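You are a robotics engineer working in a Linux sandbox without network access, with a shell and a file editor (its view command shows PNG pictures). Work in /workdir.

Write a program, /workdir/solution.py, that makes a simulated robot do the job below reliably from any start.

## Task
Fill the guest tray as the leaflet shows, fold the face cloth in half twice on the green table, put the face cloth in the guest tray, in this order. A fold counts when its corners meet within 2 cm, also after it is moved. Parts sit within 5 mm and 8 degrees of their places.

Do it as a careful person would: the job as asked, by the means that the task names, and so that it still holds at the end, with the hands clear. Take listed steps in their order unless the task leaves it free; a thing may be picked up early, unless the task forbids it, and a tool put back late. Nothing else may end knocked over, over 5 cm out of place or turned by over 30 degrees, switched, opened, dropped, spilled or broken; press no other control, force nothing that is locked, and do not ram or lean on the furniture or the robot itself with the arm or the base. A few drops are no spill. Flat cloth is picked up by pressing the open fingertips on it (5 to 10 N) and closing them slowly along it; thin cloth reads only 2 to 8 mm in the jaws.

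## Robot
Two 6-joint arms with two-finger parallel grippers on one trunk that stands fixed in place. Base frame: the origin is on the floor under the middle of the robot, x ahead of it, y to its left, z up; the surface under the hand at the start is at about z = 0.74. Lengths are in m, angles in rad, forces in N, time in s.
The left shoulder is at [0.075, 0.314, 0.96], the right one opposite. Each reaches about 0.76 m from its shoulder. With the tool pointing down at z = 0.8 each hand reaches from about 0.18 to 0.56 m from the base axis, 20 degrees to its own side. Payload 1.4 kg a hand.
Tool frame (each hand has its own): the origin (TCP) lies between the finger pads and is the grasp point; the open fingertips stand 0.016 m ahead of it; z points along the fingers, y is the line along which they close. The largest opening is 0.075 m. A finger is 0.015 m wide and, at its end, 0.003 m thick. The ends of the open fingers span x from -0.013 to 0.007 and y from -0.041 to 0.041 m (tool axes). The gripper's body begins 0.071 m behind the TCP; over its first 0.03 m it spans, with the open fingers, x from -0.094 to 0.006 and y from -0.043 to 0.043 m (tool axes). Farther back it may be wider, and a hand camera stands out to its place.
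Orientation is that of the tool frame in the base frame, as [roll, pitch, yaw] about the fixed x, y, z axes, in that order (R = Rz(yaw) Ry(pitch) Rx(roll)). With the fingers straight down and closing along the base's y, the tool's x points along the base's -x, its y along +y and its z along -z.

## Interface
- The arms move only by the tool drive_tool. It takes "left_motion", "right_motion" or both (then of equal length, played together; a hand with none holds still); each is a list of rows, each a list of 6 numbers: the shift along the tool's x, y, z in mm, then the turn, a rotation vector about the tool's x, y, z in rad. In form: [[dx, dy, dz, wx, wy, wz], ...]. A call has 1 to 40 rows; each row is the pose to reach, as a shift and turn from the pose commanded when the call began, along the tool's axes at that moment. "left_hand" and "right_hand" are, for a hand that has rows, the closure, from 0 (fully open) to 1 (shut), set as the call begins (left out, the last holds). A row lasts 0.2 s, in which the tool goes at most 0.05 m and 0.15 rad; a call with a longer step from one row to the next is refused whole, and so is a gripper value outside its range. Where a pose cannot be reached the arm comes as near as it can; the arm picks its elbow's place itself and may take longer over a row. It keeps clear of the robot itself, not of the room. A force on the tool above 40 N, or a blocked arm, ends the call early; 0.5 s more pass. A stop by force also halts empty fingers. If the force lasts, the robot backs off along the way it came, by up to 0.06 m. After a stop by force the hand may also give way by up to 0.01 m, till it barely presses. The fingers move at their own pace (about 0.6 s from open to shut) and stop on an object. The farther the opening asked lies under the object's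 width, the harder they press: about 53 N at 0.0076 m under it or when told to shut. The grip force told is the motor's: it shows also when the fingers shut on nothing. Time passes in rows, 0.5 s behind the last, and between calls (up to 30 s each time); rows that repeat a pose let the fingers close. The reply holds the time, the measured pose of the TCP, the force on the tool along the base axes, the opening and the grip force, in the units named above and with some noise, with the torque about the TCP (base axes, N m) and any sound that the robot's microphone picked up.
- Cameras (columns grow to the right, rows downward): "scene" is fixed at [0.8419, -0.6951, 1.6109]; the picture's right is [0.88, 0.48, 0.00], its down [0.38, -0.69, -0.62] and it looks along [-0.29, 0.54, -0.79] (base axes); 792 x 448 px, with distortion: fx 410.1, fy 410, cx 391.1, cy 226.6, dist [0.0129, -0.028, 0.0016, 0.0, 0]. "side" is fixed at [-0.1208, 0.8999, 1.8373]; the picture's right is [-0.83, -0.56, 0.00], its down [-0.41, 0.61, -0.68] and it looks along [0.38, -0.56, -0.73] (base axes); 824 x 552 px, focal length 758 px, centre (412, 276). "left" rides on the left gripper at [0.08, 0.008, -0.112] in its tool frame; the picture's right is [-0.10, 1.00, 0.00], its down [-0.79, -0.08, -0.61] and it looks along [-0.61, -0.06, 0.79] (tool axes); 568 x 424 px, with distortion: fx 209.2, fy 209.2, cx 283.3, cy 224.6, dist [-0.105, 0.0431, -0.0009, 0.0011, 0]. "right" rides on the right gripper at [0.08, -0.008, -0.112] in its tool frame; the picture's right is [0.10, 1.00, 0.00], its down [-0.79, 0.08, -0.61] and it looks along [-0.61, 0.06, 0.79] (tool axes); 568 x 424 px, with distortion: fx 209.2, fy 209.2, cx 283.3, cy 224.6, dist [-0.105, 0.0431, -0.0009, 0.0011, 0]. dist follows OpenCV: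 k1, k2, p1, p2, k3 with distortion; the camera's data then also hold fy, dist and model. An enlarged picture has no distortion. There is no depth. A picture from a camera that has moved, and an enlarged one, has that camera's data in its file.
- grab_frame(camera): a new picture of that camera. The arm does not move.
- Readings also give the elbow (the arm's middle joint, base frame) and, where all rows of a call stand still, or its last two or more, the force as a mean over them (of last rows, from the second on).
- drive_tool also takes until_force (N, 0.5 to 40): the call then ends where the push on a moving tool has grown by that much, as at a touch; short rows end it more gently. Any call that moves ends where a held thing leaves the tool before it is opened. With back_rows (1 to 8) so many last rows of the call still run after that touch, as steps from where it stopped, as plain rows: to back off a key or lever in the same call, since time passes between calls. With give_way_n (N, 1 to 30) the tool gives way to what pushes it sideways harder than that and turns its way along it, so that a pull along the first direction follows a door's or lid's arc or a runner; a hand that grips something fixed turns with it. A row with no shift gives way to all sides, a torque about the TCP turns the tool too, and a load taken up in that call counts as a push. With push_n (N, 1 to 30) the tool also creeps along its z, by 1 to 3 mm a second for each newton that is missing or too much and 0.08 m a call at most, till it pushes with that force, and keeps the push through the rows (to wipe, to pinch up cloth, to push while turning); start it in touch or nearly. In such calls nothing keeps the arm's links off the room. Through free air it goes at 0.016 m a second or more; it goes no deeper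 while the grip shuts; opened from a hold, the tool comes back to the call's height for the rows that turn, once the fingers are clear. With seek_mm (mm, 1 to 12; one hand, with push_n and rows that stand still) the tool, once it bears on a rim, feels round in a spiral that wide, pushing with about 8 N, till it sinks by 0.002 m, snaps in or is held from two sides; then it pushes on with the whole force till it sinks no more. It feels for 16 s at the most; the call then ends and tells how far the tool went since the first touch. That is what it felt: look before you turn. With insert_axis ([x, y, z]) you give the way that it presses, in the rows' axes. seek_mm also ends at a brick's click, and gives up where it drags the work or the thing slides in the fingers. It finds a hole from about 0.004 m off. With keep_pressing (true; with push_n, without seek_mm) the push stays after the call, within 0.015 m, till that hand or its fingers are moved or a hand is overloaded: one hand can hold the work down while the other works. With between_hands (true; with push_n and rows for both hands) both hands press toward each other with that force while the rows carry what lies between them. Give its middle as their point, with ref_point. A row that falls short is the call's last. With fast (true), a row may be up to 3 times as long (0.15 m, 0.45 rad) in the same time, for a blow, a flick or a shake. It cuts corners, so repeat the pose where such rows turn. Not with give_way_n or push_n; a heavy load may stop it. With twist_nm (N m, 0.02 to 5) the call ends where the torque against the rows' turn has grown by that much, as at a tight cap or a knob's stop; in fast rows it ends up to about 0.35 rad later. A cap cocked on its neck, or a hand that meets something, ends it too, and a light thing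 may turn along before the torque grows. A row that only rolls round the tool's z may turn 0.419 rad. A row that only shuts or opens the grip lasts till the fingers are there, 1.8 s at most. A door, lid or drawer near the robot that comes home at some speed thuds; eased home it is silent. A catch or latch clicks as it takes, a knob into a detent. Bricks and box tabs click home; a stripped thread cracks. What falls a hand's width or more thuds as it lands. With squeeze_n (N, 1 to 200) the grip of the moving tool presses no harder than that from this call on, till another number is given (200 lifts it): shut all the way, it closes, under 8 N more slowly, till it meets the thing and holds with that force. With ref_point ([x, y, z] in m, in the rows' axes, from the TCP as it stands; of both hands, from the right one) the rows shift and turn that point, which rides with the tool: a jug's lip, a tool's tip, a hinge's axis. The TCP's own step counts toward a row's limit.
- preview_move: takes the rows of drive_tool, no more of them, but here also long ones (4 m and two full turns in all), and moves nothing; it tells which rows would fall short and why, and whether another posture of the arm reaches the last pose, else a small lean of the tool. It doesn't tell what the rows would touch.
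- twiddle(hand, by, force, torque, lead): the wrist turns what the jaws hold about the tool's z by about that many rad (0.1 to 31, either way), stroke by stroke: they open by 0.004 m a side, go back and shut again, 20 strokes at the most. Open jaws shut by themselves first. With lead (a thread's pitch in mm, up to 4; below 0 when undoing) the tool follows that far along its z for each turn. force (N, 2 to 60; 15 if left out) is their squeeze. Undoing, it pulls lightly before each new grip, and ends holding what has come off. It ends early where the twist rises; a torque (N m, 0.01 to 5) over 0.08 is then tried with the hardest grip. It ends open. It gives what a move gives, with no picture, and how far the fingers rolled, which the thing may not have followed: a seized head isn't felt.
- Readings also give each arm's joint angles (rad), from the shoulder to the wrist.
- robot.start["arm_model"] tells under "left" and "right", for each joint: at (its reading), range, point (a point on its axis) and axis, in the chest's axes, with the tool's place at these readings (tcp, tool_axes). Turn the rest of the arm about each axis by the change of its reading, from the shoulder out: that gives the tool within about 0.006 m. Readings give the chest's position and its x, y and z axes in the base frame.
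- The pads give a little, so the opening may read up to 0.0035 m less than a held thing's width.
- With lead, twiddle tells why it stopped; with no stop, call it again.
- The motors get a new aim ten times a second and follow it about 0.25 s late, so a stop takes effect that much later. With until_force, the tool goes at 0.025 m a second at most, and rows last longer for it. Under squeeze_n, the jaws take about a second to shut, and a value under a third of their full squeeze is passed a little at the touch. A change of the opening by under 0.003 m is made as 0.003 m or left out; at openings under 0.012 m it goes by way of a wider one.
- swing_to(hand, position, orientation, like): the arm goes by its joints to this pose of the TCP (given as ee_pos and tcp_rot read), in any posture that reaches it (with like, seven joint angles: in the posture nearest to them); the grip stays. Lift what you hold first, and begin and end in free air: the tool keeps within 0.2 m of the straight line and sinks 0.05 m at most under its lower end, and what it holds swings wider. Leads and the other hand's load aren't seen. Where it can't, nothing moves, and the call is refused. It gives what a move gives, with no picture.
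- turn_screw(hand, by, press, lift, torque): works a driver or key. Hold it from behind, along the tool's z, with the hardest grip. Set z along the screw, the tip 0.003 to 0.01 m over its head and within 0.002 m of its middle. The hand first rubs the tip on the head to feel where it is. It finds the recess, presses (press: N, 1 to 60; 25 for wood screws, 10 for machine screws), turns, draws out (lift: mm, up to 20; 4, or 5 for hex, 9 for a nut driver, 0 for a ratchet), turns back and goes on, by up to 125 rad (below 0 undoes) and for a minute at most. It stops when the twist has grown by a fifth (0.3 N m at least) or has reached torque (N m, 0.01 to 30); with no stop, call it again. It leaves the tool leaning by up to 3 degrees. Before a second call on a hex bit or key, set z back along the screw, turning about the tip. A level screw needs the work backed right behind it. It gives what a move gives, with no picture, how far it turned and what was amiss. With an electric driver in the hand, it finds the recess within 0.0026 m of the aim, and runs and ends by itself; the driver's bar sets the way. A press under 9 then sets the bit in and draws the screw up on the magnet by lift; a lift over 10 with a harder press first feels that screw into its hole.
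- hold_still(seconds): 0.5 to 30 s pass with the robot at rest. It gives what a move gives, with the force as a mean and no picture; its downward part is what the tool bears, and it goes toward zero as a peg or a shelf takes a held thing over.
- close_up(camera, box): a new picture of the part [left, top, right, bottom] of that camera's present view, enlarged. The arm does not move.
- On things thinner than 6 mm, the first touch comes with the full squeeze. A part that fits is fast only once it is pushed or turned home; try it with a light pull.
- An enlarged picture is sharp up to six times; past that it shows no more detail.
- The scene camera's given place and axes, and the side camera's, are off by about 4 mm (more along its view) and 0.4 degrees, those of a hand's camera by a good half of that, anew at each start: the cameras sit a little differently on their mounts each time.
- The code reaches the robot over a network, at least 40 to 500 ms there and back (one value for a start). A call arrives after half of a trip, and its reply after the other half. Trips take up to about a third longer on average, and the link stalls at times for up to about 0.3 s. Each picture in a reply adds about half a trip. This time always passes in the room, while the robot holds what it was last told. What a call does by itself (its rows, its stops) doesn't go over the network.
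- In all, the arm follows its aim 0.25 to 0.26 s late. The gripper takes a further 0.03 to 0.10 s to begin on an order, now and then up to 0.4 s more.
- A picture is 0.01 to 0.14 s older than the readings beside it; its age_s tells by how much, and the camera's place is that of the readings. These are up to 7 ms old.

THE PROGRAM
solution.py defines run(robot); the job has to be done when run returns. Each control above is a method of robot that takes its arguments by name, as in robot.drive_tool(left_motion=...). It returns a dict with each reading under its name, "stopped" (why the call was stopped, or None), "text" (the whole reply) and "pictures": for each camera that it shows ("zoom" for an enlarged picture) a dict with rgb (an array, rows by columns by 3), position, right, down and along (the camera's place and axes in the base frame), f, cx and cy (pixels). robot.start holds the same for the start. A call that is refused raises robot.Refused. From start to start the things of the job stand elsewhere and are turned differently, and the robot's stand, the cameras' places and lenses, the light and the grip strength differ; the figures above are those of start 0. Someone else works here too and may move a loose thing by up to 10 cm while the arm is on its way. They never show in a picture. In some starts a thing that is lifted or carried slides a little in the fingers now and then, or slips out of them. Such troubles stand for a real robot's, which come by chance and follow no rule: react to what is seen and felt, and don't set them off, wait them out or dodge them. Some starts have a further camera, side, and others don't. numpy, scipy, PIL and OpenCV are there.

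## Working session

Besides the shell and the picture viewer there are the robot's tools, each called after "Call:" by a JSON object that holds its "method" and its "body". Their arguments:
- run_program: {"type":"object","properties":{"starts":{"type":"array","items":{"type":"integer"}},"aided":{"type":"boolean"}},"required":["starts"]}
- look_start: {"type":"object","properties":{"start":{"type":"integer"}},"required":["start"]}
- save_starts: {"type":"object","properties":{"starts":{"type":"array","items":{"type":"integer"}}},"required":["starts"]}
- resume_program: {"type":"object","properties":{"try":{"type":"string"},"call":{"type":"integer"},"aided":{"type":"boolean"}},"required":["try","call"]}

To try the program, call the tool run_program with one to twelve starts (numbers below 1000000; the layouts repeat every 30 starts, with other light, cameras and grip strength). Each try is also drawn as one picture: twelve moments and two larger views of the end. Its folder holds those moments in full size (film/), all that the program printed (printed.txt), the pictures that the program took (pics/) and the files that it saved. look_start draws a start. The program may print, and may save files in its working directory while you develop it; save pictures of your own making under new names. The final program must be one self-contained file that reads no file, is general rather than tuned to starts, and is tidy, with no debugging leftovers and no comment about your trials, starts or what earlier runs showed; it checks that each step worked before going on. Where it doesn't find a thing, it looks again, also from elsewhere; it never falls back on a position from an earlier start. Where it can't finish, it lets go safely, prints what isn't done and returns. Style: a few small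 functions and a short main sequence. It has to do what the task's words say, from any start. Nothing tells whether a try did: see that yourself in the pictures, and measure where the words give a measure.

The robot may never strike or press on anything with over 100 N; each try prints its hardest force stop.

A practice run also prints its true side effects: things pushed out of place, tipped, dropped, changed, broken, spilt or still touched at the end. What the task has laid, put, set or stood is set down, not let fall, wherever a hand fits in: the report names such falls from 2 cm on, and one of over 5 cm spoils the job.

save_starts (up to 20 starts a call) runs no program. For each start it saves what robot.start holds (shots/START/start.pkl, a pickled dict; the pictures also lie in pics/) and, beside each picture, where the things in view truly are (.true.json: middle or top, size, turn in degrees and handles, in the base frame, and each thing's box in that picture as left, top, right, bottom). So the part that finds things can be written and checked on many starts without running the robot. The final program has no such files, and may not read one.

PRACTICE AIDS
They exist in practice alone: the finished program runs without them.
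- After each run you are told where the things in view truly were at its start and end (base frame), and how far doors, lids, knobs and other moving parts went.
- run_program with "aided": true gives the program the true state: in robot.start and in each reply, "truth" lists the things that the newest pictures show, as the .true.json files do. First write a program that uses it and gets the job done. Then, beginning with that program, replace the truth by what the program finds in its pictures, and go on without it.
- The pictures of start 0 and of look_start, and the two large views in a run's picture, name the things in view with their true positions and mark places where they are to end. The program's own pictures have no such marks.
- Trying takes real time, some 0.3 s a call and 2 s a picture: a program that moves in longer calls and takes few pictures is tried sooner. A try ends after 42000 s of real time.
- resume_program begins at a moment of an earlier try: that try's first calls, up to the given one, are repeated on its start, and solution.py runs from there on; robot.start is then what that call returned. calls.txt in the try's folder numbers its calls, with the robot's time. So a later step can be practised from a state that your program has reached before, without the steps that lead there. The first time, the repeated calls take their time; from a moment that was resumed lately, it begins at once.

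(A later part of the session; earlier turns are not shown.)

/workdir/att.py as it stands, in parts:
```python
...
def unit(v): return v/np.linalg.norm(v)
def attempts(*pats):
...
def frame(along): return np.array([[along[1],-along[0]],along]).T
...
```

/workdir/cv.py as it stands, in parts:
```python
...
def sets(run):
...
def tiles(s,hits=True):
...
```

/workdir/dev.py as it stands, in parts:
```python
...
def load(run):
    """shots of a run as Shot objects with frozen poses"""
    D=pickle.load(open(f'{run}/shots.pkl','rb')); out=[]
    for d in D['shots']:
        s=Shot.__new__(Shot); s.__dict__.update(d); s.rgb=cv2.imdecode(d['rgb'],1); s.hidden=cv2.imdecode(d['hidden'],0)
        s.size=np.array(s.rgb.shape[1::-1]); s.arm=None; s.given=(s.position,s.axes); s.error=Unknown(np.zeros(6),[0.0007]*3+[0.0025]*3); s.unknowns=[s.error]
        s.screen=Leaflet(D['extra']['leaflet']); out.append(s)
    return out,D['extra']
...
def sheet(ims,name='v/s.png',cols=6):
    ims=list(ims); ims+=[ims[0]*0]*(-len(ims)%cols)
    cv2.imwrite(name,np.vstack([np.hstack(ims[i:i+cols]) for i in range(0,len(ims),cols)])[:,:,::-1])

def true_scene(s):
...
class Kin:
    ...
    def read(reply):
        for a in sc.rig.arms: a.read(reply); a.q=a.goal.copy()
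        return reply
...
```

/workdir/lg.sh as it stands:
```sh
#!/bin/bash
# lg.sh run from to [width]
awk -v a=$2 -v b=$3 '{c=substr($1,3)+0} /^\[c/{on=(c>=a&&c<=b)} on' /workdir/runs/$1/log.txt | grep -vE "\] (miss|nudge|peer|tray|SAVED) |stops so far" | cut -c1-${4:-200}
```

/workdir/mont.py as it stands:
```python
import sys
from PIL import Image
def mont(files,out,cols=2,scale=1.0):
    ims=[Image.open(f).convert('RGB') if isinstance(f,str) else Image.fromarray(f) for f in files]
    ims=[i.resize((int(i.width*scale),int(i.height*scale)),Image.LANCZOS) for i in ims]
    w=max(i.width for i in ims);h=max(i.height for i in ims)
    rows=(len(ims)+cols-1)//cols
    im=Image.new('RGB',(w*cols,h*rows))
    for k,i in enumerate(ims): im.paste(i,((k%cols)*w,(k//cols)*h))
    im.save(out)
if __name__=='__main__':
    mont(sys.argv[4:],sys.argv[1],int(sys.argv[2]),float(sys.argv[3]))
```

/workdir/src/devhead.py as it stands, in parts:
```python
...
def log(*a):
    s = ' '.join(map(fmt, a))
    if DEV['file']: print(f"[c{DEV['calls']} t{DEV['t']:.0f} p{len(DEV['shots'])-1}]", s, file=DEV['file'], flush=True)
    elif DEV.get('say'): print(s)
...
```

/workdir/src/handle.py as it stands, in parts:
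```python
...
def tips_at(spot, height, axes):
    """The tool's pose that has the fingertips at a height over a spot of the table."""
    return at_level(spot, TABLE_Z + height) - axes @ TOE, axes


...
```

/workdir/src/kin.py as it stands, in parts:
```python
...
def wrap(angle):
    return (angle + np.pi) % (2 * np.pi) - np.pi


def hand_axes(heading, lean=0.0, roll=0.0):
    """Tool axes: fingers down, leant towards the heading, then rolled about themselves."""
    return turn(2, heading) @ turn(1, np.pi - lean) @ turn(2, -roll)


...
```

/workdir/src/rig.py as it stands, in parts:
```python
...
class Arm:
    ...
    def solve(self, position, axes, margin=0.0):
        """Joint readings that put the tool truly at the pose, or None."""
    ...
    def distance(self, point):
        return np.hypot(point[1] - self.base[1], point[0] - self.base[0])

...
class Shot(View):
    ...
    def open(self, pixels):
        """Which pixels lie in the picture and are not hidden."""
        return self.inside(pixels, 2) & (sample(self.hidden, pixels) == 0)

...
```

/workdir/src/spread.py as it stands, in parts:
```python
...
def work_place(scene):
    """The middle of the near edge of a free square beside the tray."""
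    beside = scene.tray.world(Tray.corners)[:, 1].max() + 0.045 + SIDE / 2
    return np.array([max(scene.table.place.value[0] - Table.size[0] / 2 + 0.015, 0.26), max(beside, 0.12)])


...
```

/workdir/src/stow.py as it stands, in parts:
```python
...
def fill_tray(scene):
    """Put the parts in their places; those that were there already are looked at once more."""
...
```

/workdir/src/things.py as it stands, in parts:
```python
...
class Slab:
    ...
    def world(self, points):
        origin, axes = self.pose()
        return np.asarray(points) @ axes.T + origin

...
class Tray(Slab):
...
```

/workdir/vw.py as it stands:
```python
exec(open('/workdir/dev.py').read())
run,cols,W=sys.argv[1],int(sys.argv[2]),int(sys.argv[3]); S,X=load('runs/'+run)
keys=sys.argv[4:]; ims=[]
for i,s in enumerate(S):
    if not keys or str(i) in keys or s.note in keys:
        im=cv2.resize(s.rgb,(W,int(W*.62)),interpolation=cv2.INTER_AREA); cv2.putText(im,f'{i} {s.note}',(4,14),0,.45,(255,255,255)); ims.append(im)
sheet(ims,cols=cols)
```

```bash
cd /workdir
cp -r src exp/src_ctx10a; cat kin3.py; sed -n 61,90p dev.py; cat ed.py
```

```text
exec(open('/workdir/dev.py').read())
import multiprocessing as mp
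def one(s):
    sc=true_scene(s); sc.heap=None; rig=sc.rig; out=[s]
    for p in sc.parts: p.put(sc.seat(p)[0],np.eye(3)); p.stowed=True
    def play(paths,gaps=None,squeeze=None):
        for a,p in paths.items(): a.goal=a.q=np.array(p[-1])
        for a,g in (gaps or {}).items(): a.gap=max(g,.005)
    rig.play=play; rig.rest=lambda *a:0; rig.look=lambda arm=None,*a:arm; DEV['last']={'left_wrist_force':0,'right_wrist_force':0}; DEV['note']=''
    G=globals(); G['confirm_outline']=lambda *a:0; G['sight_corner']=lambda sc,a,g,*r:g; sc.find_tray_again=lambda *a:1
    G['log']=lambda *a: out.append(fmt(a[1:3])) if a[0] in('flip','grab') else 0
    def count(Q,i): inward=unit(unit(Q[i-1]-Q[i])+unit(Q[i-3]-Q[i])); S=list(shots_around(sc,at_level(Q[i]+.012*inward,.755),-inward)); out.append(f'{len(S)}{S[0].side[0]}')
    try:
        w=work_place(sc)+[.025,0]; Q=w+np.array([[0,-.148],[.148,-.148],[.148,.148],[0,.148]])
        count(Q,3); count(Q,0); fold_second(sc,Q); make_way(sc); Q[2:,1]-=.148; count(Q,0)
        way=put_in_bay(sc,Q); make_way(sc); out.append(round(np.degrees(wrap(angle_of(-way)-np.pi/4))))
        Q=sc.tray.world([*Tray.bay,0])[:2]+.105*np.array([way,leftwards(way),-way,-leftwards(way)]); count(Q,0); count(Q,1)
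        sc.outline=Q; take_from_bay(sc); out.append((tips(rig.right.pose())-at_level(work_place(sc),.74)).round(2)); make_way(sc)
    except Trouble as t: out+=[t,DEV.get('why')]
    return ' '.join(map(str,out))
with mp.Pool(2) as p: print('\n'.join(p.map(one,range(30))))
    yaw=lambda n:np.radians(T[n]['yaw'])
    sc=Scene(rig,Table([*T['table']['c'][:2],0]),Tray([*T['tray']['c'][:2],yaw('tray')]),Leaflet([*T['leaflet']['c'][:2],(yaw('leaflet')+np.pi/4)%(np.pi/2)-np.pi/4])); rig.screen=sc.leaflet
    for p in sc.parts: p.put(at_level(T[p.name]['c'],TABLE_Z),np.eye(3))
    h=sc.heap=Heap.__new__(Heap); C=np.array(T['cloth']['corners']+T['cloth']['own_corners'])[:,:2].astype(np.float32); H=cv2.convexHull(C)
    h.cells=np.array([[*g[:2],z] for g in sc.spots(.01) for d in [cv2.pointPolygonTest(H,tuple(g[:2]),True)+.015] if d>0 for z in np.arange(.744,min(T['cloth']['top_z'],.76+d),.01)]); h.tree=cKDTree(h.cells)
    return sc

class Kin:
    class Refused(Exception): pass
    def __init__(s,S): s.p={d['side']:d['sent'] for d in S['arms']}; s.g={k:.04 for k in s.p}; s.start=s.rep()
    def rep(s):
        o=dict(t=0,text='t:',stopped=None)
        for k,p in s.p.items(): o.update({k+'_joint angles':np.insert(inverse(k,*p),2,0),k+'_finger_gap':max(s.g[k],.004),k+'_wrist_force':[0,0,0]})
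        DEV['last']=o; return o
    def drive_tool(s,**k):
        for a in s.p:
            if a+'_motion' in k: r=np.array(k[a+'_motion'][-1]); p,R=s.p[a]; s.p[a]=(p+R@r[:3]/1000,R@spin(r[3:]))
            if a+'_hand' in k: s.g[a]=.075*(1-k[a+'_hand'])
        return s.rep()
    def __getattr__(s,n): return lambda **k:s.rep()
def kscene(f):
    D=pickle.load(open('/workdir/runs/'+f,'rb')); sc=dev_load(Kin(D),D)
    def read(reply):
        for a in sc.rig.arms: a.read(reply); a.q=a.goal.copy()
        return reply
    sc.rig.read=read; return sc
def sub(f,*pairs):
    s=open(f).read()
    for a,b in zip(pairs[::2],pairs[1::2]):
        if isinstance(a,tuple):
            i=s.index(a[0]); j=s.index(a[1],i) if a[1] else len(s); s=s[:i]+b+s[j:]
        else:
            assert s.count(a)==1,(f,a,s.count(a)); s=s.replace(a,b)
    open(f,'w').write(s)
```

```bash
cd /workdir; cat > mc.py <<'E'
from att import *
MV=[];G=[]
for a in attempts('059_*','061_*'):
    if 'LD' in a and 'along' in a and a.get('grab',.06)>.055:
        F2=a['F2']; Q=a['Q'][1]; al=unit(Q[2:].mean(0)-Q[:2].mean(0)); P=(F2[:,:2]-F2[:,:2].mean(0))@frame(al); D=(a['LD'][:,:2]-a['LD'][:,:2].mean(0))@frame(a['along'])
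        MV.append(D-P); G.append(a['scoop'][-1])
MV=np.array(MV); G=np.array(G); print(len(MV),(MV-MV[:,2:].mean(1,keepdims=True))[G>14.4].mean(0).tolist(), (G>14.4).mean())
print(sorted(zip(G.tolist(),(MV[:,0]-MV[:,2:].mean(1)).round().astype(int).tolist())))
rng=np.random.default_rng(0); n=40000
sp=lambda C:np.nanmax(np.linalg.norm(C[:,:,None]-C[:,None],axis=3),axis=(1,2))
def sim(Mx,My,Bx,By,tp,td,tb,gmin,drift=(4,-8)):
    N=lambda m,s:rng.normal(m,s,(n,2))
    B=N((Bx,-By),(6,3.2)); T=N((0,-(11.5-By)),(7,4.5)); M=N((Mx,-My),(5.5,4.5))
    F=np.stack([0*B,B,B/2+M+T/2,B/2+M-T/2],1); k=rng.integers(len(MV),size=n); LD=F+MV[k]+rng.normal(0,1.5,F.shape)
    Fm=F+rng.normal(0,.7,F.shape); Fm[:,:2]+=N(0,1.7)[:,None]; Fd=Fm.copy(); Fd[:,0]+=drift
    V=LD+rng.normal(0,.7,F.shape)
    for i in (0,1): V[(LD[:,i+1:].min(1)-LD[:,i]).max(1)<5,i]=np.nan
    go=(sp(Fm)<tp)&(sp(Fd)<td); ok=go&(sp(V)<tb)&((G[k]>gmin)|np.isfinite(V[:,0,0])); good=(sp(LD)<=20)&(sp(F)<=20)
    return f'go {go.mean():.2f} accept {ok.mean():.2f} bad|acc {1-good[ok].mean():.3f} good {good.mean():.2f}'
for a in [(0,4,2,4.4,18,99,18.5,0),(0,4,2,4.4,18,17,18.5,0),(0,4,2,4.4,18,17,18.5,14.4),(0,4,2,4.4,18,15,18,14.4),(0,4,2,4.4,18,13,18,14.4),(0,4,2,4.4,18,15,18,12.9),(2,4,2,4.4,18,15,18,14.4),(4,4,2,4.4,18,15,18,14.4),(2,1,2,4.4,18,15,18,14.4),(2,-2,2,4.4,18,15,18,14.4),(2,7,2,4.4,18,15,18,14.4),(2,3,2,7,18,15,18,14.4),(2,3,5,4.4,18,15,18,14.4),(3,2,3,5,18,16,18,14.4)]: print(a,sim(*a))
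E
python3 mc.py
```

```text
21 [[2.3250537955925585, -6.211122683094517], [0.8405811707106027, -0.9655581267911054], [-0.06902367030087128, -0.15704095497642248], [0.06902367030087127, 0.15704095497642245]] 0.6666666666666666
[(12.2, [-11, 25]), (12.6, [14, -5]), (13.3, [-5, -13]), (13.3, [16, -6]), (13.4, [27, -25]), (14.0, [3, -12]), (14.1, [11, -11]), (14.8, [-6, -6]), (14.9, [2, -19]), (15.1, [6, -22]), (15.2, [-1, -9]), (15.2, [2, 2]), (15.2, [4, -4]), (15.3, [0, -5]), (15.5, [4, -11]), (15.5, [11, -21]), (15.6, [2, 1]), (15.9, [1, 10]), (16.4, [11, -13]), (16.5, [-5, 8]), (18.8, [2, 1])]
(0, 4, 2, 4.4, 18, 99, 18.5, 0) go 0.77 accept 0.50 bad|acc 0.201 good 0.49
(0, 4, 2, 4.4, 18, 17, 18.5, 0) go 0.68 accept 0.46 bad|acc 0.187 good 0.49
(0, 4, 2, 4.4, 18, 17, 18.5, 14.4) go 0.69 accept 0.37 bad|acc 0.167 good 0.49
(0, 4, 2, 4.4, 18, 15, 18, 14.4) go 0.56 accept 0.30 bad|acc 0.149 good 0.50
(0, 4, 2, 4.4, 18, 13, 18, 14.4) go 0.40 accept 0.22 bad|acc 0.141 good 0.49
(0, 4, 2, 4.4, 18, 15, 18, 12.9) go 0.56 accept 0.35 bad|acc 0.149 good 0.49
(2, 4, 2, 4.4, 18, 15, 18, 14.4) go 0.57 accept 0.30 bad|acc 0.151 good 0.49
(4, 4, 2, 4.4, 18, 15, 18, 14.4) go 0.55 accept 0.28 bad|acc 0.151 good 0.48
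(2, 1, 2, 4.4, 18, 15, 18, 14.4) go 0.55 accept 0.28 bad|acc 0.120 good 0.49
(2, -2, 2, 4.4, 18, 15, 18, 14.4) go 0.45 accept 0.21 bad|acc 0.096 good 0.44
(2, 7, 2, 4.4, 18, 15, 18, 14.4) go 0.49 accept 0.27 bad|acc 0.190 good 0.46
(2, 3, 2, 7, 18, 15, 18, 14.4) go 0.64 accept 0.34 bad|acc 0.137 good 0.53
(2, 3, 5, 4.4, 18, 15, 18, 14.4) go 0.57 accept 0.29 bad|acc 0.146 good 0.48
(3, 2, 3, 5, 18, 16, 18, 14.4) go 0.65 accept 0.32 bad|acc 0.131 good 0.49
```

```bash
cd /workdir; python3 - <<'E'
from att import *
def s(v): return '('+','.join(f'{x:3.0f}' for x in v)+')'
for a in attempts('059_*','061_*'):
    if 'LD' in a and 'along' in a and a.get('grab',.06)>.055 and len(a['Q'])>2:
        F2=a['F2']; Q=a['Q'][1]; al=unit(Q[2:].mean(0)-Q[:2].mean(0)); R=frame(al); P=(F2[:,:2]-Q[2])@R; Qp=(Q-Q[2])@R
        B=a['Q'][2]; R=frame(a['along']); i=(B@R).sum(1).argmax(); B=np.roll(B,2-i,0); al=unit(B[2:].mean(0)-B[:2].mean(0)); R=frame(al); D=(a['LD'][:,:2]-B[2])@R
        print(a['run'][1:3],a['run'][9:],a['c'],[m[2] for m in a['mid']],''.join(s(m) for m in D-P),'rot',f"{np.degrees(np.arcsin(np.cross([*a['along'],0],[*al,0])[2])):.0f}",'z',*[s(m[1][:,2]) for m in a['mid']])
E
```

```text
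59 14 296 [91, 92, 95] ( 32,-24)( 12,  0)(  6,  1)(  3,  3) rot 1 z (  6, 13,  3, 41) (198,210,209,227) ( 21, 27, 26, 50)
59 19 526 [139, 140, 143] ( -7,  8)( -4, 12)( -4, 15)( -1, 11) rot 7 z (  3,  6,  3, 23) (211,219,219,234) ( 40, 43, 42, 64)
59 19 965 [266, 267, 270] (  2,-10)(  5, -0)(  3,  4)(  9, -1) rot 8 z (  4,  8,  3, 62) (211,215,209,264) ( 35, 38, 36, 81)
59 21 271 [95, 96, 99] ( 13,-12)(  8,  4)(  3,  4)(  1, -5) rot 0 z (  3,  7, 10, 31) (178,204,217,239) (  9, 14, 20, 58)
59 21 864 [273, 274, 277] ( -1,  8)(  1, -5)(  3,  1)(  4, -3) rot 5 z (  3, 11, 16, 59) (206,218,236,257) ( 30, 39, 55, 78)
59 3 790 [217, 218, 221] ( -2, -5)(  1, -7)( -2,  0)( -1,  1) rot 3 z (  3,  9, 11, 52) (211,222,222,253) ( 31, 42, 44, 71)
61 10 253 [97, 98, 101] ( -2,-13)( -8,  9)( -8, 10)( -9,  8) rot -2 z (  3, 10,  7, 25) (186,218,210,228) (  9, 33, 24, 47)
61 10 675 [200, 201, 204] (  3,-14)( -2,  3)( -4,  4)(-13,  7) rot -3 z (  3,  8,  3, 32) (188,204,208,235) (  9, 15, 20, 46)
61 11 400 [129, 130, 133] (  7,  3)(  1,  1)(  5,  2)(  5,  3) rot 3 z (  3, 10, 18, 32) (201,208,223,242) ( 16, 22, 54, 63)
61 11 711 [211, 212, 215] ( 13,  1)(  3, 27)(  0, 17)(  4, 11) rot 5 z (  3,  6, 16, 45) (212,218,232,250) ( 34, 32, 52, 72)
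61 2 245 [97, 98, 101] (  5,-12)( -3, -3)( -0, -0)(  3, -1) rot -1 z (  3,  6,  8, 46) (200,200,201,233) ( 31, 33, 39, 58)
61 2 629 [197, 198, 201] (  3, -5)(  3,-10)( -1, -5)(  4, -7) rot 1 z (  3,  3,  8, 44) (178,175,183,232) (  9,  9, 15, 61)
61 2 1029 [296, 297, 300] ( -3,  1)( -5,  4)( -8,  6)( -6,  6) rot 9 z (  3, 12,  8, 40) (198,208,210,242) ( 25, 35, 38, 68)
61 20 623 [172, 173, 176] ( -7, 29)(  1,  6)(  2,  4)( -2,  6) rot 15 z ( 14, 10, 10, 39) (207,208,219,252) ( 32, 29, 39, 85)
61 20 946 [257, 258, 261] ( -5, -6)( -1, 12)( -3, 13)( -3, 13) rot 12 z (  3,  6, 24, 55) (203,210,226,247) ( 22, 31, 46, 61)
61 28 345 [120, 121, 124] ( 16,  6)(  7,  9)( -1, 10)(  9, 11) rot 5 z (  4,  9, 52, 38) (209,211,247,231) ( 27, 29, 63, 50)
61 28 618 [198, 199, 202] ( -3, 22)( -4, 18)( -6, 13)( -6, 11) rot 8 z (  3, 10, 16, 48) (207,214,224,254) ( 24, 33, 42, 71)
61 4 495 [143, 144, 147] ( -2,  4)( -7,  3)( -5,  3)( -2,  7) rot 7 z (  3,  8, 36, 52) (208,219,248,256) ( 25, 37, 69, 76)
61 4 831 [230, 231, 234] ( -0, -2)( -2,  5)( -3,  6)( -6, 12) rot 1 z (  3,  4,  6, 43) (204,215,217,244) ( 19, 30, 32, 58)
61 4 1145 [315, 316, 319] ( -5,  1)( -0,  2)( -5,  9)( -4, 13) rot -1 z (  3,  5, 15, 38) (200,209,223,242) ( 16, 25, 40, 59)
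61 8 604 [183, 184, 187] (  1,  1)(  5, -8)(-17, 10)(-13,  4) rot -1 z (  3, 27, 41, 65) (207,231,238,259) ( 30, 60, 71, 88)
```

```bash
cd /workdir; cat > /tmp/a.py <<'E'
__name__='x'
exec(open('/workdir/cv.py').read())
A=[s for s in sets('061_start11') if s['note']=='C3']+[s for s in sets('061_start20') if s['note']=='C3'][:1]
sheet(sum([tiles(s,False) for s in A],[]))
im=cv2.imread('v/s.png'); cv2.imwrite('v/s.png',cv2.resize(im,None,fx=.85,fy=.85,interpolation=cv2.INTER_AREA))
E
python3 /tmp/a.py && echo ok
```

```text
ok
```

View /workdir/v/s.png

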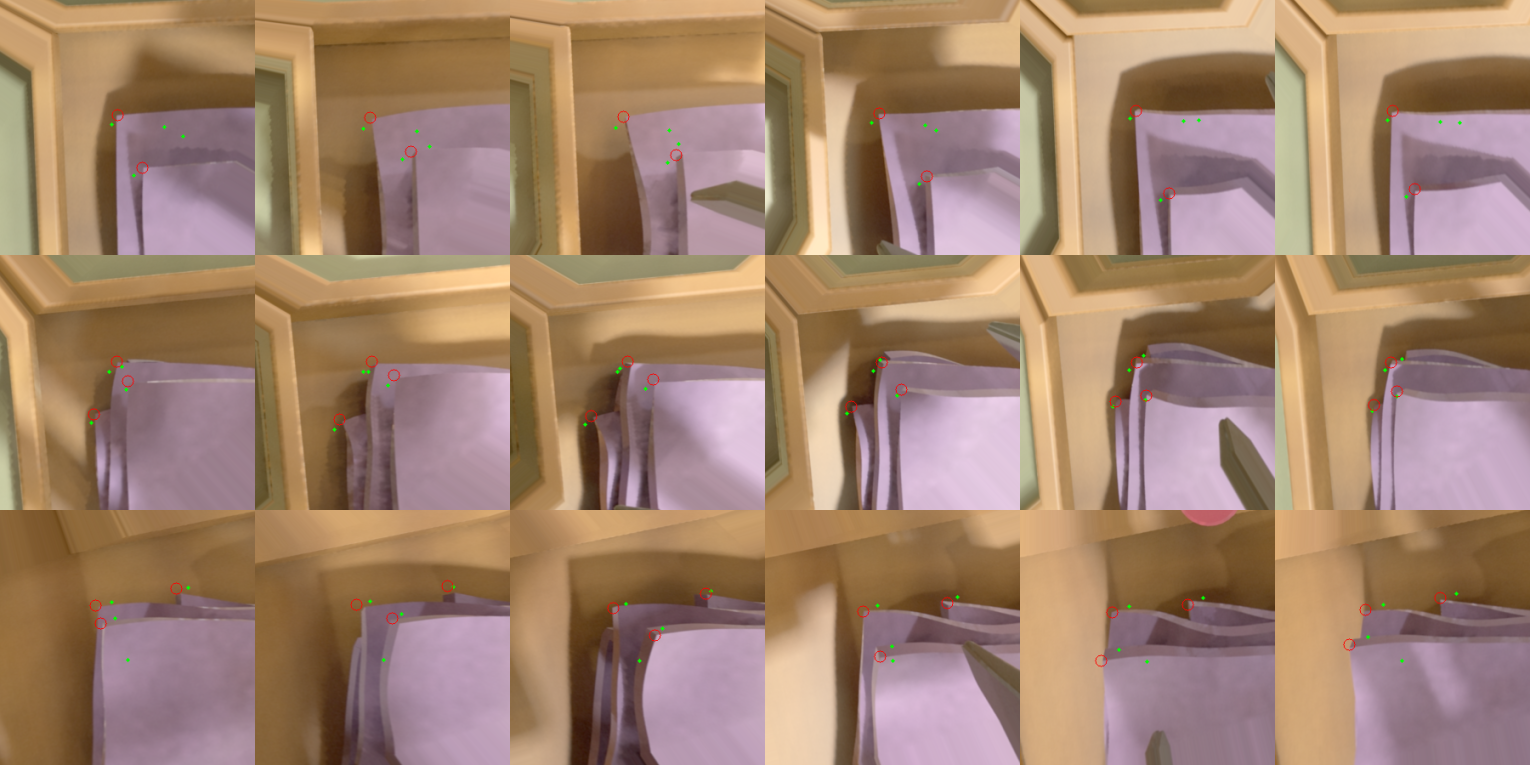

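```bash
cd /workdir; cat > mc.py <<'E'
from att import *
MV=[];G=[]
for a in attempts('059_*','061_*'):
    if 'LD' in a and 'along' in a:
        F2=a['F2']; Q=a['Q'][1]; al=unit(Q[2:].mean(0)-Q[:2].mean(0)); P=(F2[:,:2]-F2[:,:2].mean(0))@frame(al); D=(a['LD'][:,:2]-a['LD'][:,:2].mean(0))@frame(a['along'])
        MV.append(D-P); G.append(a['scoop'][-1])
MV=np.array(MV); G=np.array(G); MV-=MV[:,2:].mean(1,keepdims=True)
print('L2',MV[:,1].round().astype(int).tolist())
rng=np.random.default_rng(0); n=20000
sp=lambda C:np.nanmax(np.linalg.norm(C[:,:,None]-C[:,None],axis=3),axis=(1,2))
def sim(Mx,My,Bx,By,tp,tb,t2,t1=0):
    N=lambda m,s:rng.normal(m,s,(n,2))
    B=N((Bx,-By),(6,3.2)); T=N((0,-(11.5-By)),(7,4.5)); M=N((Mx,-My),(5.5,4.5))
    F=np.stack([0*B,B,B/2+M+T/2,B/2+M-T/2],1); k=rng.integers(len(MV),size=n); LD=F+MV[k]+rng.normal(0,1.2,F.shape)
    Fm=F+rng.normal(0,.7,F.shape); Fm[:,:2]+=N(0,1.7)[:,None]
    V=LD+rng.normal(0,.7,F.shape); Pd=Fm+(V-Fm)[:,2:].mean(1,keepdims=True)
    out=LD[:,1:].min(1)
    for i in (0,1): V[(LD[:,i+1:].min(1)-LD[:,i]).max(1)<4,i]=np.nan
    W=V.copy(); h=np.isnan(V[:,1,0]); W[h,1]=Pd[h,1]+[2,0]
    X=W.copy(); X[:,0]=Pd[:,0]; Y=W.copy(); dy=np.clip(Pd[:,0,1]-out[:,1]+4,0,25); Y[:,0]=Pd[:,0]+np.c_[.4*dy+3,-dy]
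    go=(sp(Fm)<tp); seen=np.isfinite(V[:,0,0]); ok=go&(sp(V)<tb)&(sp(W)<t2)&(seen|(G[k]>14.4)&(sp(X)<t1)&(sp(Y)<t1+3)); good=(sp(LD)<=20)&(sp(F)<=20)
    return f'go {go.mean():.2f} accept {ok.mean():.3f} bad|acc {1-good[ok].mean():.3f} good {good.mean():.2f}'
for a in [(0,4,2,4.4,18,18.5,18),(0,0,2,4.4,18,18.5,18),(0,-2,2,4.4,18,18.5,18),(4,0,6,4.4,18,18.5,18),(4,-2,6,3,18,18.5,18),(6,-2,8,3,18,18.5,18),(4,-4,6,3,18,18.5,18),(4,-4,6,1,18,18.5,18),(2,-4,3,1,18,18.5,18),(2,-6,3,1,18,18.5,18),(4,-2,6,3,18,18.5,16),(4,-2,6,3,18,18.5,18,13),(4,-2,6,3,18,18.5,18,15),(4,0,6,4.4,18,18.5,18,15),(4,2,6,4.4,18,18.5,18,15),(4,0,6,4.4,17,18,17,14),(2,0,4,4.4,17,18,17,14)]: print(a,sim(*a))
E
python3 mc.py
```

```text
L2 [[4, -6], [-3, 4], [4, -6], [7, -2], [-3, -1], [-1, -4], [-3, -3], [6, 4], [15, -18], [5, -6], [-2, -4], [-10, 13], [3, -7], [6, -19], [6, -12], [0, 0], [6, -3], [-4, -1], [-1, 12], [-5, -2], [2, -4], [1, 0], [3, 7], [3, 2], [6, -2], [1, 6], [-2, 1], [3, -4], [4, -9], [20, -16]]
(0, 4, 2, 4.4, 18, 18.5, 18) go 0.77 accept 0.078 bad|acc 0.080 good 0.49
(0, 0, 2, 4.4, 18, 18.5, 18) go 0.83 accept 0.083 bad|acc 0.078 good 0.46
(0, -2, 2, 4.4, 18, 18.5, 18) go 0.82 accept 0.075 bad|acc 0.058 good 0.41
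(4, 0, 6, 4.4, 18, 18.5, 18) go 0.72 accept 0.101 bad|acc 0.072 good 0.42
(4, -2, 6, 3, 18, 18.5, 18) go 0.70 accept 0.089 bad|acc 0.088 good 0.37
(6, -2, 8, 3, 18, 18.5, 18) go 0.59 accept 0.086 bad|acc 0.091 good 0.31
(4, -4, 6, 3, 18, 18.5, 18) go 0.66 accept 0.076 bad|acc 0.079 good 0.32
(4, -4, 6, 1, 18, 18.5, 18) go 0.61 accept 0.068 bad|acc 0.086 good 0.27
(2, -4, 3, 1, 18, 18.5, 18) go 0.69 accept 0.063 bad|acc 0.077 good 0.30
(2, -6, 3, 1, 18, 18.5, 18) go 0.61 accept 0.049 bad|acc 0.061 good 0.25
(4, -2, 6, 3, 18, 18.5, 16) go 0.70 accept 0.057 bad|acc 0.073 good 0.36
(4, -2, 6, 3, 18, 18.5, 18, 13) go 0.70 accept 0.121 bad|acc 0.070 good 0.37
(4, -2, 6, 3, 18, 18.5, 18, 15) go 0.70 accept 0.141 bad|acc 0.066 good 0.36
(4, 0, 6, 4.4, 18, 18.5, 18, 15) go 0.73 accept 0.167 bad|acc 0.083 good 0.42
(4, 2, 6, 4.4, 18, 18.5, 18, 15) go 0.70 accept 0.171 bad|acc 0.073 good 0.45
(4, 0, 6, 4.4, 17, 18, 17, 14) go 0.65 accept 0.128 bad|acc 0.056 good 0.43
(2, 0, 4, 4.4, 17, 18, 17, 14) go 0.73 accept 0.135 bad|acc 0.070 good 0.46
```

```bash
cd /workdir
cat > /tmp/a.py <<'E'
exec(open('/workdir/dev.py').read())
o=[]
for s in range(30):
    sc=true_scene(s); L=sc.rig.left; b=sc.tray.world([*Tray.bay,0]); w=work_place(sc)
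    o.append(f"{s}: bay({b[0]:.2f},{b[1]:.2f}) d{L.distance(b):.2f} yaw{np.degrees(wrap(sc.tray.place.value[2])):.0f} w({w[0]:.2f},{w[1]:.2f})")
for i in range(0,30,3): print(' | '.join(o[i:i+3]))
for lean in (0,.3,.6,.8,1,1.2):
    print(lean,[max([d for d in np.arange(.4,.85,.005) if L.solve(*tips_at(L.base[:2]+d*np.array([.5,-.866]),h,hand_axes(-np.pi/3,lean)),.05) is not None]).round(3) for h in (.02,.12,.2)])
E
python3 /tmp/a.py
```

```text
0: bay(0.54,-0.17) d0.67 yaw104 w(0.28,0.16) | 1: bay(0.37,-0.30) d0.67 yaw-80 w(0.26,0.12) | 2: bay(0.57,-0.13) d0.67 yaw103 w(0.28,0.19)
3: bay(0.48,-0.22) d0.67 yaw176 w(0.28,0.12) | 4: bay(0.42,-0.18) d0.60 yaw-89 w(0.26,0.12) | 5: bay(0.56,-0.23) d0.73 yaw116 w(0.28,0.12)
6: bay(0.50,-0.14) d0.62 yaw168 w(0.33,0.18) | 7: bay(0.45,-0.22) d0.65 yaw-70 w(0.28,0.15) | 8: bay(0.60,-0.30) d0.80 yaw82 w(0.33,0.12)
9: bay(0.46,-0.28) d0.71 yaw40 w(0.26,0.14) | 10: bay(0.46,-0.30) d0.72 yaw-13 w(0.28,0.12) | 11: bay(0.33,-0.14) d0.52 yaw-67 w(0.26,0.23)
12: bay(0.41,-0.19) d0.60 yaw-108 w(0.26,0.14) | 13: bay(0.43,-0.30) d0.70 yaw-80 w(0.28,0.12) | 14: bay(0.39,-0.37) d0.75 yaw-104 w(0.26,0.12)
15: bay(0.54,-0.14) d0.66 yaw151 w(0.28,0.20) | 16: bay(0.53,-0.22) d0.70 yaw82 w(0.26,0.12) | 17: bay(0.47,-0.22) d0.66 yaw-90 w(0.33,0.12)
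18: bay(0.49,-0.27) d0.71 yaw81 w(0.26,0.12) | 19: bay(0.35,-0.28) d0.65 yaw-85 w(0.26,0.12) | 20: bay(0.51,-0.09) d0.59 yaw-175 w(0.33,0.23)
21: bay(0.41,-0.34) d0.73 yaw-70 w(0.28,0.12) | 22: bay(0.42,-0.17) d0.59 yaw-91 w(0.28,0.14) | 23: bay(0.40,-0.26) d0.66 yaw-110 w(0.26,0.12)
24: bay(0.53,-0.18) d0.67 yaw116 w(0.26,0.16) | 25: bay(0.51,-0.31) d0.75 yaw139 w(0.28,0.12) | 26: bay(0.42,-0.24) d0.64 yaw71 w(0.26,0.13)
27: bay(0.44,-0.30) d0.71 yaw15 w(0.28,0.13) | 28: bay(0.49,-0.13) d0.61 yaw111 w(0.26,0.21) | 29: bay(0.38,-0.29) d0.67 yaw-73 w(0.26,0.12)Traceback (most recent call last):
  File "/tmp/a.py", line 8, in <module>
    print(lean,[max([d for d in np.arange(.4,.85,.005) if L.solve(*tips_at(L.base[:2]+d*np.array([.5,-.866]),h,hand_axes(-np.pi/3,lean)),.05) is not None]).round(3) for h in (.02,.12,.2)])
                ~~~^^^^^^^^^^^^^^^^^^^^^^^^^^^^^^^^^^^^^^^^^^^^^^^^^^^^^^^^^^^^^^^^^^^^^^^^^^^^^^^^^^^^^^^^^^^^^^^^^^^^^^^^^^^^^^^^^^^^^^^^^^^^^^^^^^^^^^^^
ValueError: max() iterable argument is empty
```

```bash
cd /workdir
cat > /tmp/a.py <<'E'
exec(open('/workdir/dev.py').read())
S,X=load('runs/061_start11'); t=[t for t in S[200].truth if 'cloth' in t['name'] and 'own_corners' in t][0]; print({k:v for k,v in t.items() if k not in('box',)})
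sc=true_scene(0); L=sc.rig.left
for lean in (-.3,0,.3,.6,.8,1):
    print(lean,[round(max([d for d in np.arange(.3,.85,.005) if L.solve(*tips_at(L.base[:2]+d*np.array([.5,-.866]),h,hand_axes(-np.pi/3,lean)),.05) is not None]+[0]),3) for h in (.01,.07,.2)])
E
python3 /tmp/a.py | sed 's/np.float64//g'; ./lg.sh 061_start11 795 803 200 | grep folded; grep -n "def hand_axes" -A4 src/kin.py; python3 vw.py 061_start11 5 300 200 211 212 215 216 && echo ok
```

```text
{'name': 'face cloth', 'centre': [0.361, 0.138, 0.752], 'corners': [[0.44, 0.074, 0.748], [0.433, 0.215, 0.75], [0.286, 0.21, 0.756], [0.304, 0.055, 0.758]], 'top_z': 0.771, 'own_corners': [[0.304, 0.055, 0.758], [0.294, 0.064, 0.748], [0.296, 0.069, 0.744], [0.305, 0.067, 0.764]], 'lies_open': 0.27}
-0.3 [(0.4), (0.38), 0]
0 [(0.485), (0.475), (0.39)]
0.3 [(0.56), (0.55), (0.505)]
0.6 [(0.64), (0.63), (0.59)]
0.8 [(0.685), (0.68), (0.645)]
1 [(0.72), (0.72), (0.7)]
[c800 t1684 p203] folded [[0.3001, 0.0541], [0.4459, 0.0758], [0.4453, 0.2183], [0.292, 0.212]] [0.1474, 0.1425, 0.1535, 0.1581] [0.0095, 0.0031, 0.0085, 0.005]
41:def hand_axes(heading, lean=0.0, roll=0.0):
42-    """Tool axes: fingers down, leant towards the heading, then rolled about themselves."""
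43-    return turn(2, heading) @ turn(1, np.pi - lean) @ turn(2, -roll)
44-
45-
ok
```

View /workdir/v/s.png

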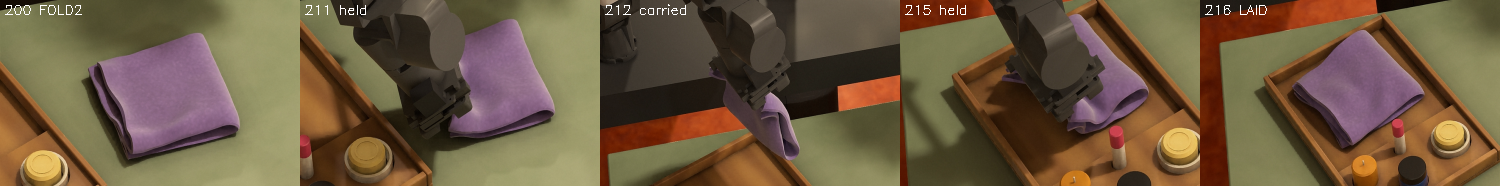

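```bash
cd /workdir; ./lg.sh 064_start17 283 320 150 | grep -E "load|TROUBLE|gripped|close|STOPPED" | head -12; awk '{c=substr($1,3)+0} c>=283&&c<=320' runs/064_start17/log.txt | grep "\] tray" | cut -c1-80 | head -8; cat src/survey.py; grep -h "\] close " runs/0{59,61,62,64}_start*/log.txt | python3 -c "
import sys,re,numpy as np
R=[]
for l in sys.stdin:
    m=re.search(r'close (\w+) ([\d.]+) (\[.*?\]) true \[(\[.*?\]), (\d+)',l)
    if m and int(m[5])<5 and float(m[2])>.5: R.append((m[1],float(m[2]),eval(m[3])[2],eval(m[4])[2]))
for n in 'dish soap pot candle balm'.split():
    A=np.array([r[1:] for r in R if r[0]==n]); print(n,len(A),'share',np.percentile(A[:,0],[0,10,50]).round(2),'dz',np.percentile(A[:,1],[0,5,50,95,100]).round(1))
"
```

```text
[c285 t643 p78] close candle 0.8276 [-1.1298, 2.02, 0.8414] true [[8.5, 7.1, -0.1], 90]
[c289 t652 p78] gripped 0.0334 [0.0039, 0.0, 0.0367]
[c292 t660 p79] load candle 0.9315 [0.7648, 1.0149, 0.9708, 27.0893, -50.866, -0.0] true [[8.5, 8.3, 0.7], 2]
[c297 t672 p80] close candle 0.9823 [0.061, -2.39, 0.3894] true [[8.3, 6.8, -0.4], 0]
[c302 t683 p80] gripped 0.0338 [-0.0036, 0.0, 0.0329]
[c305 t690 p81] load candle 0.9434 [0.054, -0.2105, -0.2429, -10.7306, -0.8107, 0.0] true [[-2.7, 17.2, -0.1], 1]
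[c305 t690 p81] TROUBLE the tray is not where it was
[c305 t690 p81] tray 0.4066 [0.5161, -0.2345, 4.6886]


# ---------------------------------------------------- survey and calibration

# Inward bearing, distance and height of the TCP; inward heading, lean and inward roll of the tool.
LOOKOUTS = [(0.35, 0.24, 1.02, 0, 0.1, 0), (0.1, 0.33, 0.97, 0, 0, 1.2), (0.0, 0.4, 0.92, 0, 0.1, 0.2),
            (0.3, 0.3, 0.92, 1.3, 0.35, -1.0), (0.5, 0.26, 0.9, 0, -0.35, 0), (0.9, 0.36, 0.97, 0, 0.05, -1.3),
            (0.9, 0.47, 0.92, -1.0, 0.35, 0.6), (0.5, 0.42, 1.05, 0, 0.55, 0), (0.7, 0.6, 0.89, 0, 0.65, 0)]


def lookout(arm, bearing, distance, height, heading, lean, roll):
    inward = -SIDES[arm.side]
    position = at_level(arm.base + distance * turn(2, inward * bearing)[:, 0], height)
    return inverse(arm.side, position, hand_axes(inward * (bearing + heading), lean, inward * roll))


def parking_posture(rig, arm):
    """A folded posture that keeps out of the scene camera's view of the table."""
    lens = rig.lenses["scene"]
    costs = []
    postures = [np.array([swivel, -0.5, 1.9, 1.2, np.pi / 2, 0]) for swivel in (-0.3, -0.7, -1.1, -1.5)]
    for q in postures:
        shadow = lens.on_level(lens.project(np.concatenate(arm.solids(q))), TABLE_Z)
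        costs.append(np.mean(box_distance(shadow[:, :2], (0.17, -0.55), (0.9, 0.55)) < 0) - 0.01 * q[0])
    return postures[np.argmin(costs)]


def calibrate(rig, shots, table, tray, reaches):
    """Fit the arms, the cameras, the table and the tray to all the shots together."""
    free = [table.place, tray.place] + [u for shot in shots for u in shot.unknowns]
    return refine(shots, [table, tray], free, reaches)


def survey(rig):
    """Find the table, the tray and the leaflet, and calibrate the arms on them."""
    for arm in rig.arms:
        arm.parked = parking_posture(rig, arm)
        arm.parked_bulk = arm.bulk(arm.parked)
    rig.swing({arm: arm.parked for arm in rig.arms})
    wide = rig.look()
    table = find_table(wide)
    tray, close = find_tray(rig, wide)
    shots = [wide, close]
    for arm in rig.arms:
        for place in LOOKOUTS:
            rig.swing({arm: lookout(arm, *place)})
            rig.rest()
            shots.append(rig.look(arm))
        rig.swing({arm: arm.parked})
    for arm in rig.arms:
        own = [shot for shot in shots if shot.arm is arm]
        log("coarse", refine(own, [table, tray], [arm.offsets, arm.stand], (48, 32, 16)))
    log("calibration", calibrate(rig, shots, table, tray, (12, 6, 3, 3)))
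    leaflet = rig.screen = find_leaflet([shot for shot in shots if shot.arm and shot.position[2] > 1.07], table)
    for shot in shots:
        shot.hide(leaflet.corners(), 0.005)
    log("calibration", calibrate(rig, shots, table, tray, (3,)))
    return table, tray, leaflet, shots
dish 53 share [0.61 0.91 0.96] dz [-9.6 -0.9  0.4  2.8  6.7]
soap 41 share [0.91 0.93 0.96] dz [-0.6 -0.4  0.5  1.9  2.6]
pot 35 share [0.64 0.73 0.9 ] dz [-5.2 -4.2 -0.2  3.4  7. ]
candle 34 share [0.77 0.8  0.85] dz [-3.8 -3.  -1.3  0.   0.4]
balm 34 share [0.9  0.94 0.97] dz [-2.2 -1.5 -0.2  1.   1.5]
```

```bash
cd /workdir; cat > calq.py <<'E'
import sys,re,glob,numpy as np
o=[]
for d in sorted(sum([glob.glob(f'runs/{a}') for a in sys.argv[1:]],[])):
    try: T=open(d+'/log.txt').read()
    except: continue
    E=np.array([eval(m[3]) for m in re.finditer(r'\] (?:close|load) (\w+) ([\d.]+) \[.*?\] true \[(\[.*?\]), (\d+)',T) if float(m[2])>.8 and int(m[4])<5])
    if len(E)<3: continue
    o.append(f"{d[6:8]}_{d[14:]} {' '.join(x[1:4] for x in re.findall(r'(?:coarse|calibration) ([\d.]+)',T))} m{E.mean(0).round().astype(int)} dev{np.linalg.norm(E-E.mean(0),axis=1).max():.0f}")
for i in range(0,len(o),3): print(' | '.join(o[i:i+3]))
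E
python3 calq.py '059_*' '061_*' '062_*' '064_*'; ls runs/06[24]_start17; cat src/fit.py
```

```text
59_1 .67 .77 .80 .84 m[-2  1  0] dev5 | 59_14 .63 .77 .75 .80 m[-3  1  0] dev4 | 59_19 .57 .65 .80 .85 m[ 3 -1  0] dev4
59_21 .70 .77 .79 .83 m[-2  2 -1] dev5 | 59_3 .68 .74 .81 .85 m[-1 -4  0] dev4 | 59_5 .69 .73 .77 .81 m[ 1 -2  0] dev5
61_0 .70 .66 .78 .81 m[2 1 0] dev2 | 61_10 .60 .73 .77 .80 m[2 0 0] dev5 | 61_11 .70 .64 .78 .83 m[-5  0  0] dev5
61_2 .69 .70 .79 .82 m[-1 -1  0] dev4 | 61_20 .57 .72 .76 .79 m[ 5 -2  0] dev10 | 61_28 .58 .70 .75 .79 m[-1  1  0] dev5
61_4 .67 .68 .76 .80 m[-1  0  0] dev10 | 61_8 .75 .71 .80 .85 m[ 3 -1  0] dev3 | 62_0 .72 .61 .78 .81 m[ 2  1 -1] dev4
62_17 .74 .74 .83 .86 m[6 8 0] dev10 | 62_22 .65 .77 .78 .82 m[-6  0 -2] dev3 | 62_9 .65 .64 .77 .80 m[ 0 -2 -1] dev3
64_0 .72 .62 .78 .81 m[1 1 0] dev2 | 64_17 .76 .78 .83 .86 m[5 9 0] dev12 | 64_22 .66 .77 .79 .83 m[-6  1 -1] dev9
64_6 .70 .76 .78 .83 m[-5  4 -1] dev7 | 64_9 .61 .64 .77 .80 m[ 0 -2  0] dev4
runs/062_start17:
calls.txt
film.png
log.txt
printed.txt
shots.pkl
solution.py

runs/064_start17:
calls.txt
film.png
log.txt
printed.txt
shots.pkl
solution.py


# ------------------------------------------------------- colours and outlines

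def chroma(rgb):
    """Log ratios of red and of blue to green, and log brightness."""
    logs = np.log(np.asarray(rgb, np.float32) + 6)
    return np.stack([logs[..., 0] - logs[..., 1], logs[..., 2] - logs[..., 1], logs[..., 1]], -1)


def table_tint(shot, known):
    """The table's colour in a picture: the commonest one ahead of the robot, or the one nearest to the known."""
    pixels = block((0, 0), shot.size - 1, 6)
    ground = shot.on_level(pixels, TABLE_Z)
    ahead = shot.open(pixels) & (np.abs(ground[:, 0] - 0.58) < 0.3) & (np.abs(ground[:, 1]) < 0.45)
    colours = chroma(sample(shot.smooth, pixels[ahead]))
    colours = colours[(colours[:, 2] > 4.0) & (colours[:, 2] < 5.5)]
    if known is None:
        counts, a, b = np.histogram2d(colours[:, 0], colours[:, 1], 80, [[-0.7, 0.2], [-0.8, 0.3]])
        greenness = ramp(-a[:-1, None] - b[None, :-1], 0.1, 0.3)
        i, j = np.unravel_index((ndimage.gaussian_filter(counts, 2) * greenness).argmax(), counts.shape)
        known = np.array([a[i], b[j], 5.0], np.float32)
    near = colours[(np.abs(colours[:, 0] - known[0]) < 0.05) & (np.abs(colours[:, 1] - known[1]) < 0.1)]
    return np.median(near, 0) if len(near) > 100 else known


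def first(pair):
    return pair[0]


def ramp(x, zero, one):
    return np.clip((x - zero) / (one - zero), 0, 1)


def band(x, a, b, c, d):
    return ramp(x, a, b) * ramp(x, d, c)


def is_table(c):
    return ramp(c[..., 0] + 0.3 * np.maximum(c[..., 1], -0.1), 0.13, 0.07) * ramp(np.abs(c[..., 1]), 0.32, 0.22)


def is_wood(c):
    return ramp(c[..., 0], 0.14, 0.24) * ramp(c[..., 0], 0.75, 0.6) * ramp(c[..., 1], 0.05, -0.05)


def is_cloth(c):
    return ramp(c[..., 0], 0.04, 0.12) * ramp(c[..., 0], 0.7, 0.55) * ramp(c[..., 1], 0.28, 0.4)


def oblong(x, y):
    return np.array([[x, y], [-x, y], [-x, -y], [x, -y]]) / 2


def at_level(xy, z):
    xy = np.asarray(xy, float)[..., :2]
    return np.concatenate([xy, np.broadcast_to(z, xy.shape[:-1])[..., None]], -1)


def along_loop(loop, step):
    """Evenly spaced points on a closed line, and its tangents there."""
    legs = np.roll(loop, -1, 0) - loop
    ends = np.cumsum(np.linalg.norm(legs, axis=1))
    at = np.arange(step / 2, ends[-1], step)
    i = np.searchsorted(ends, at)
    return loop[i] + legs[i] - unit(legs[i]) * (ends[i] - at)[:, None], unit(legs[i])


def silhouette(corners, eye, step):
    """Points and anticlockwise tangents of a convex body's outline as seen from the eye."""
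    sight = unit(unit(corners - eye).mean(0))
    across = np.linalg.svd(sight[None])[2][1]
    flat = (corners - eye) @ np.array([across, np.cross(across, sight), sight]).T
    hull = cv2.convexHull((1000 * flat[:, :2] / np.maximum(flat[:, 2:], 1e-3)).astype(np.float32), returnPoints=False)
    return along_loop(corners[hull[:, 0]], step)


def find_edges(shot, points, tangents, reach, score):
    """Search across an outline for edges whose inner and outer colours score; indices, pixels and normals."""
    pixels = shot.project(points)
    normals = unit(shot.project(points + 1e-4 * tangents) - pixels)[:, ::-1] * [-1, 1]
    gap = 5
    offsets = np.arange(-int(2 * reach) - gap, int(2 * reach) + gap + 1) / 2
    lines = pixels[:, None] + offsets[:, None] * normals[:, None]
    rgb, colours, free = sample(shot.smooth, lines), shot.colours(lines), shot.open(lines)
    slope = np.linalg.norm(rgb[:, gap + 1:1 - gap] - rgb[:, gap - 1:-1 - gap], axis=-1)
    peak = (slope >= ndimage.maximum_filter1d(slope, 3, axis=1)) & free[:, :-2 * gap] & free[:, 2 * gap:]
    peak[:, [0, -1]] = False
    merit = peak * score(colours[:, :-2 * gap], colours[:, 2 * gap:]) * slope / (slope + 6)
    merit /= 1 + 0.5 * (offsets[gap:-gap] / reach) ** 2
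    rows = np.flatnonzero(merit.max(1) > 0.2)
    best = merit.argmax(1)[rows]
    a, b, c = (slope[rows, best + k] for k in (-1, 0, 1))
    shift = offsets[best + gap] + 0.25 * (c - a) / np.maximum(2 * b - a - c, 1e-6)
    return rows, pixels[rows] + shift[:, None] * normals[rows], normals[rows]


class Match:
    """The edges of a body found in a shot; called, it gives how many pixels each is off the model."""

    def __init__(self, shot, body, reach):
        self.shot, self.body, self.unknowns = shot, body, shot.unknowns + [body.place]
        origin, axes = body.pose()
        found, self.expected = [], 0
        for points, tangents, score in body.outlines((shot.position - origin) @ axes):
            world = points @ axes.T + origin
            rows, pixels, normals = find_edges(shot, world, tangents @ axes.T, reach, score)
            found.append((points[rows], pixels, normals))
            self.expected += shot.open(shot.project(world)).sum()
        self.points, self.pixels, self.normals = map(np.concatenate, zip(*found))

    def __call__(self):
        origin, axes = self.body.pose()
        return np.sum((self.shot.project(self.points @ axes.T + origin, self.shot.pose()) - self.pixels) * self.normals, 1)


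def adjust(matches, free, noise):
    """One robust Gauss-Newton step of the free unknowns."""
    firsts = dict(zip(free, np.cumsum([0] + [len(u.value) for u in free])))
    slope = np.concatenate([(u.value - u.prior) / u.spread for u in free])
    curve = np.eye(len(slope))
    for match in matches:
        miss, index, columns = match(), [], []
        for u in filter(firsts.__contains__, match.unknowns):
            for i in range(len(u.value)):
                u.value[i] += 1e-6
                columns.append((match() - miss) * 1e6 * u.spread[i])
                u.value[i] -= 1e-6
                index.append(firsts[u] + i)
        if index:
            weighted = np.array(columns) / (noise ** 2 + miss ** 2) / 3
            curve[np.ix_(index, index)] += weighted @ np.array(columns).T
            slope[index] += weighted @ miss
    step = np.linalg.solve(curve, slope)
    for u in free:
        u.value -= step[firsts[u]:firsts[u] + len(u.value)] * u.spread


def refine(shots, bodies, free, reaches):
    """Fit the free unknowns to the bodies' outlines; gives the share of the visible outline that is found."""
    for reach in reaches:
        matches = [Match(shot, body, reach) for shot in shots for body in bodies]
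        for _ in range(3 if free else 0):
            adjust(matches, list(dict.fromkeys(free)), reach / 6)
        for shot in shots:
            shot.position, shot.axes = shot.pose()
    return sum(np.sum(np.abs(match()) < 1.5) for match in matches) / max(sum(m.expected for m in matches), 12)
```

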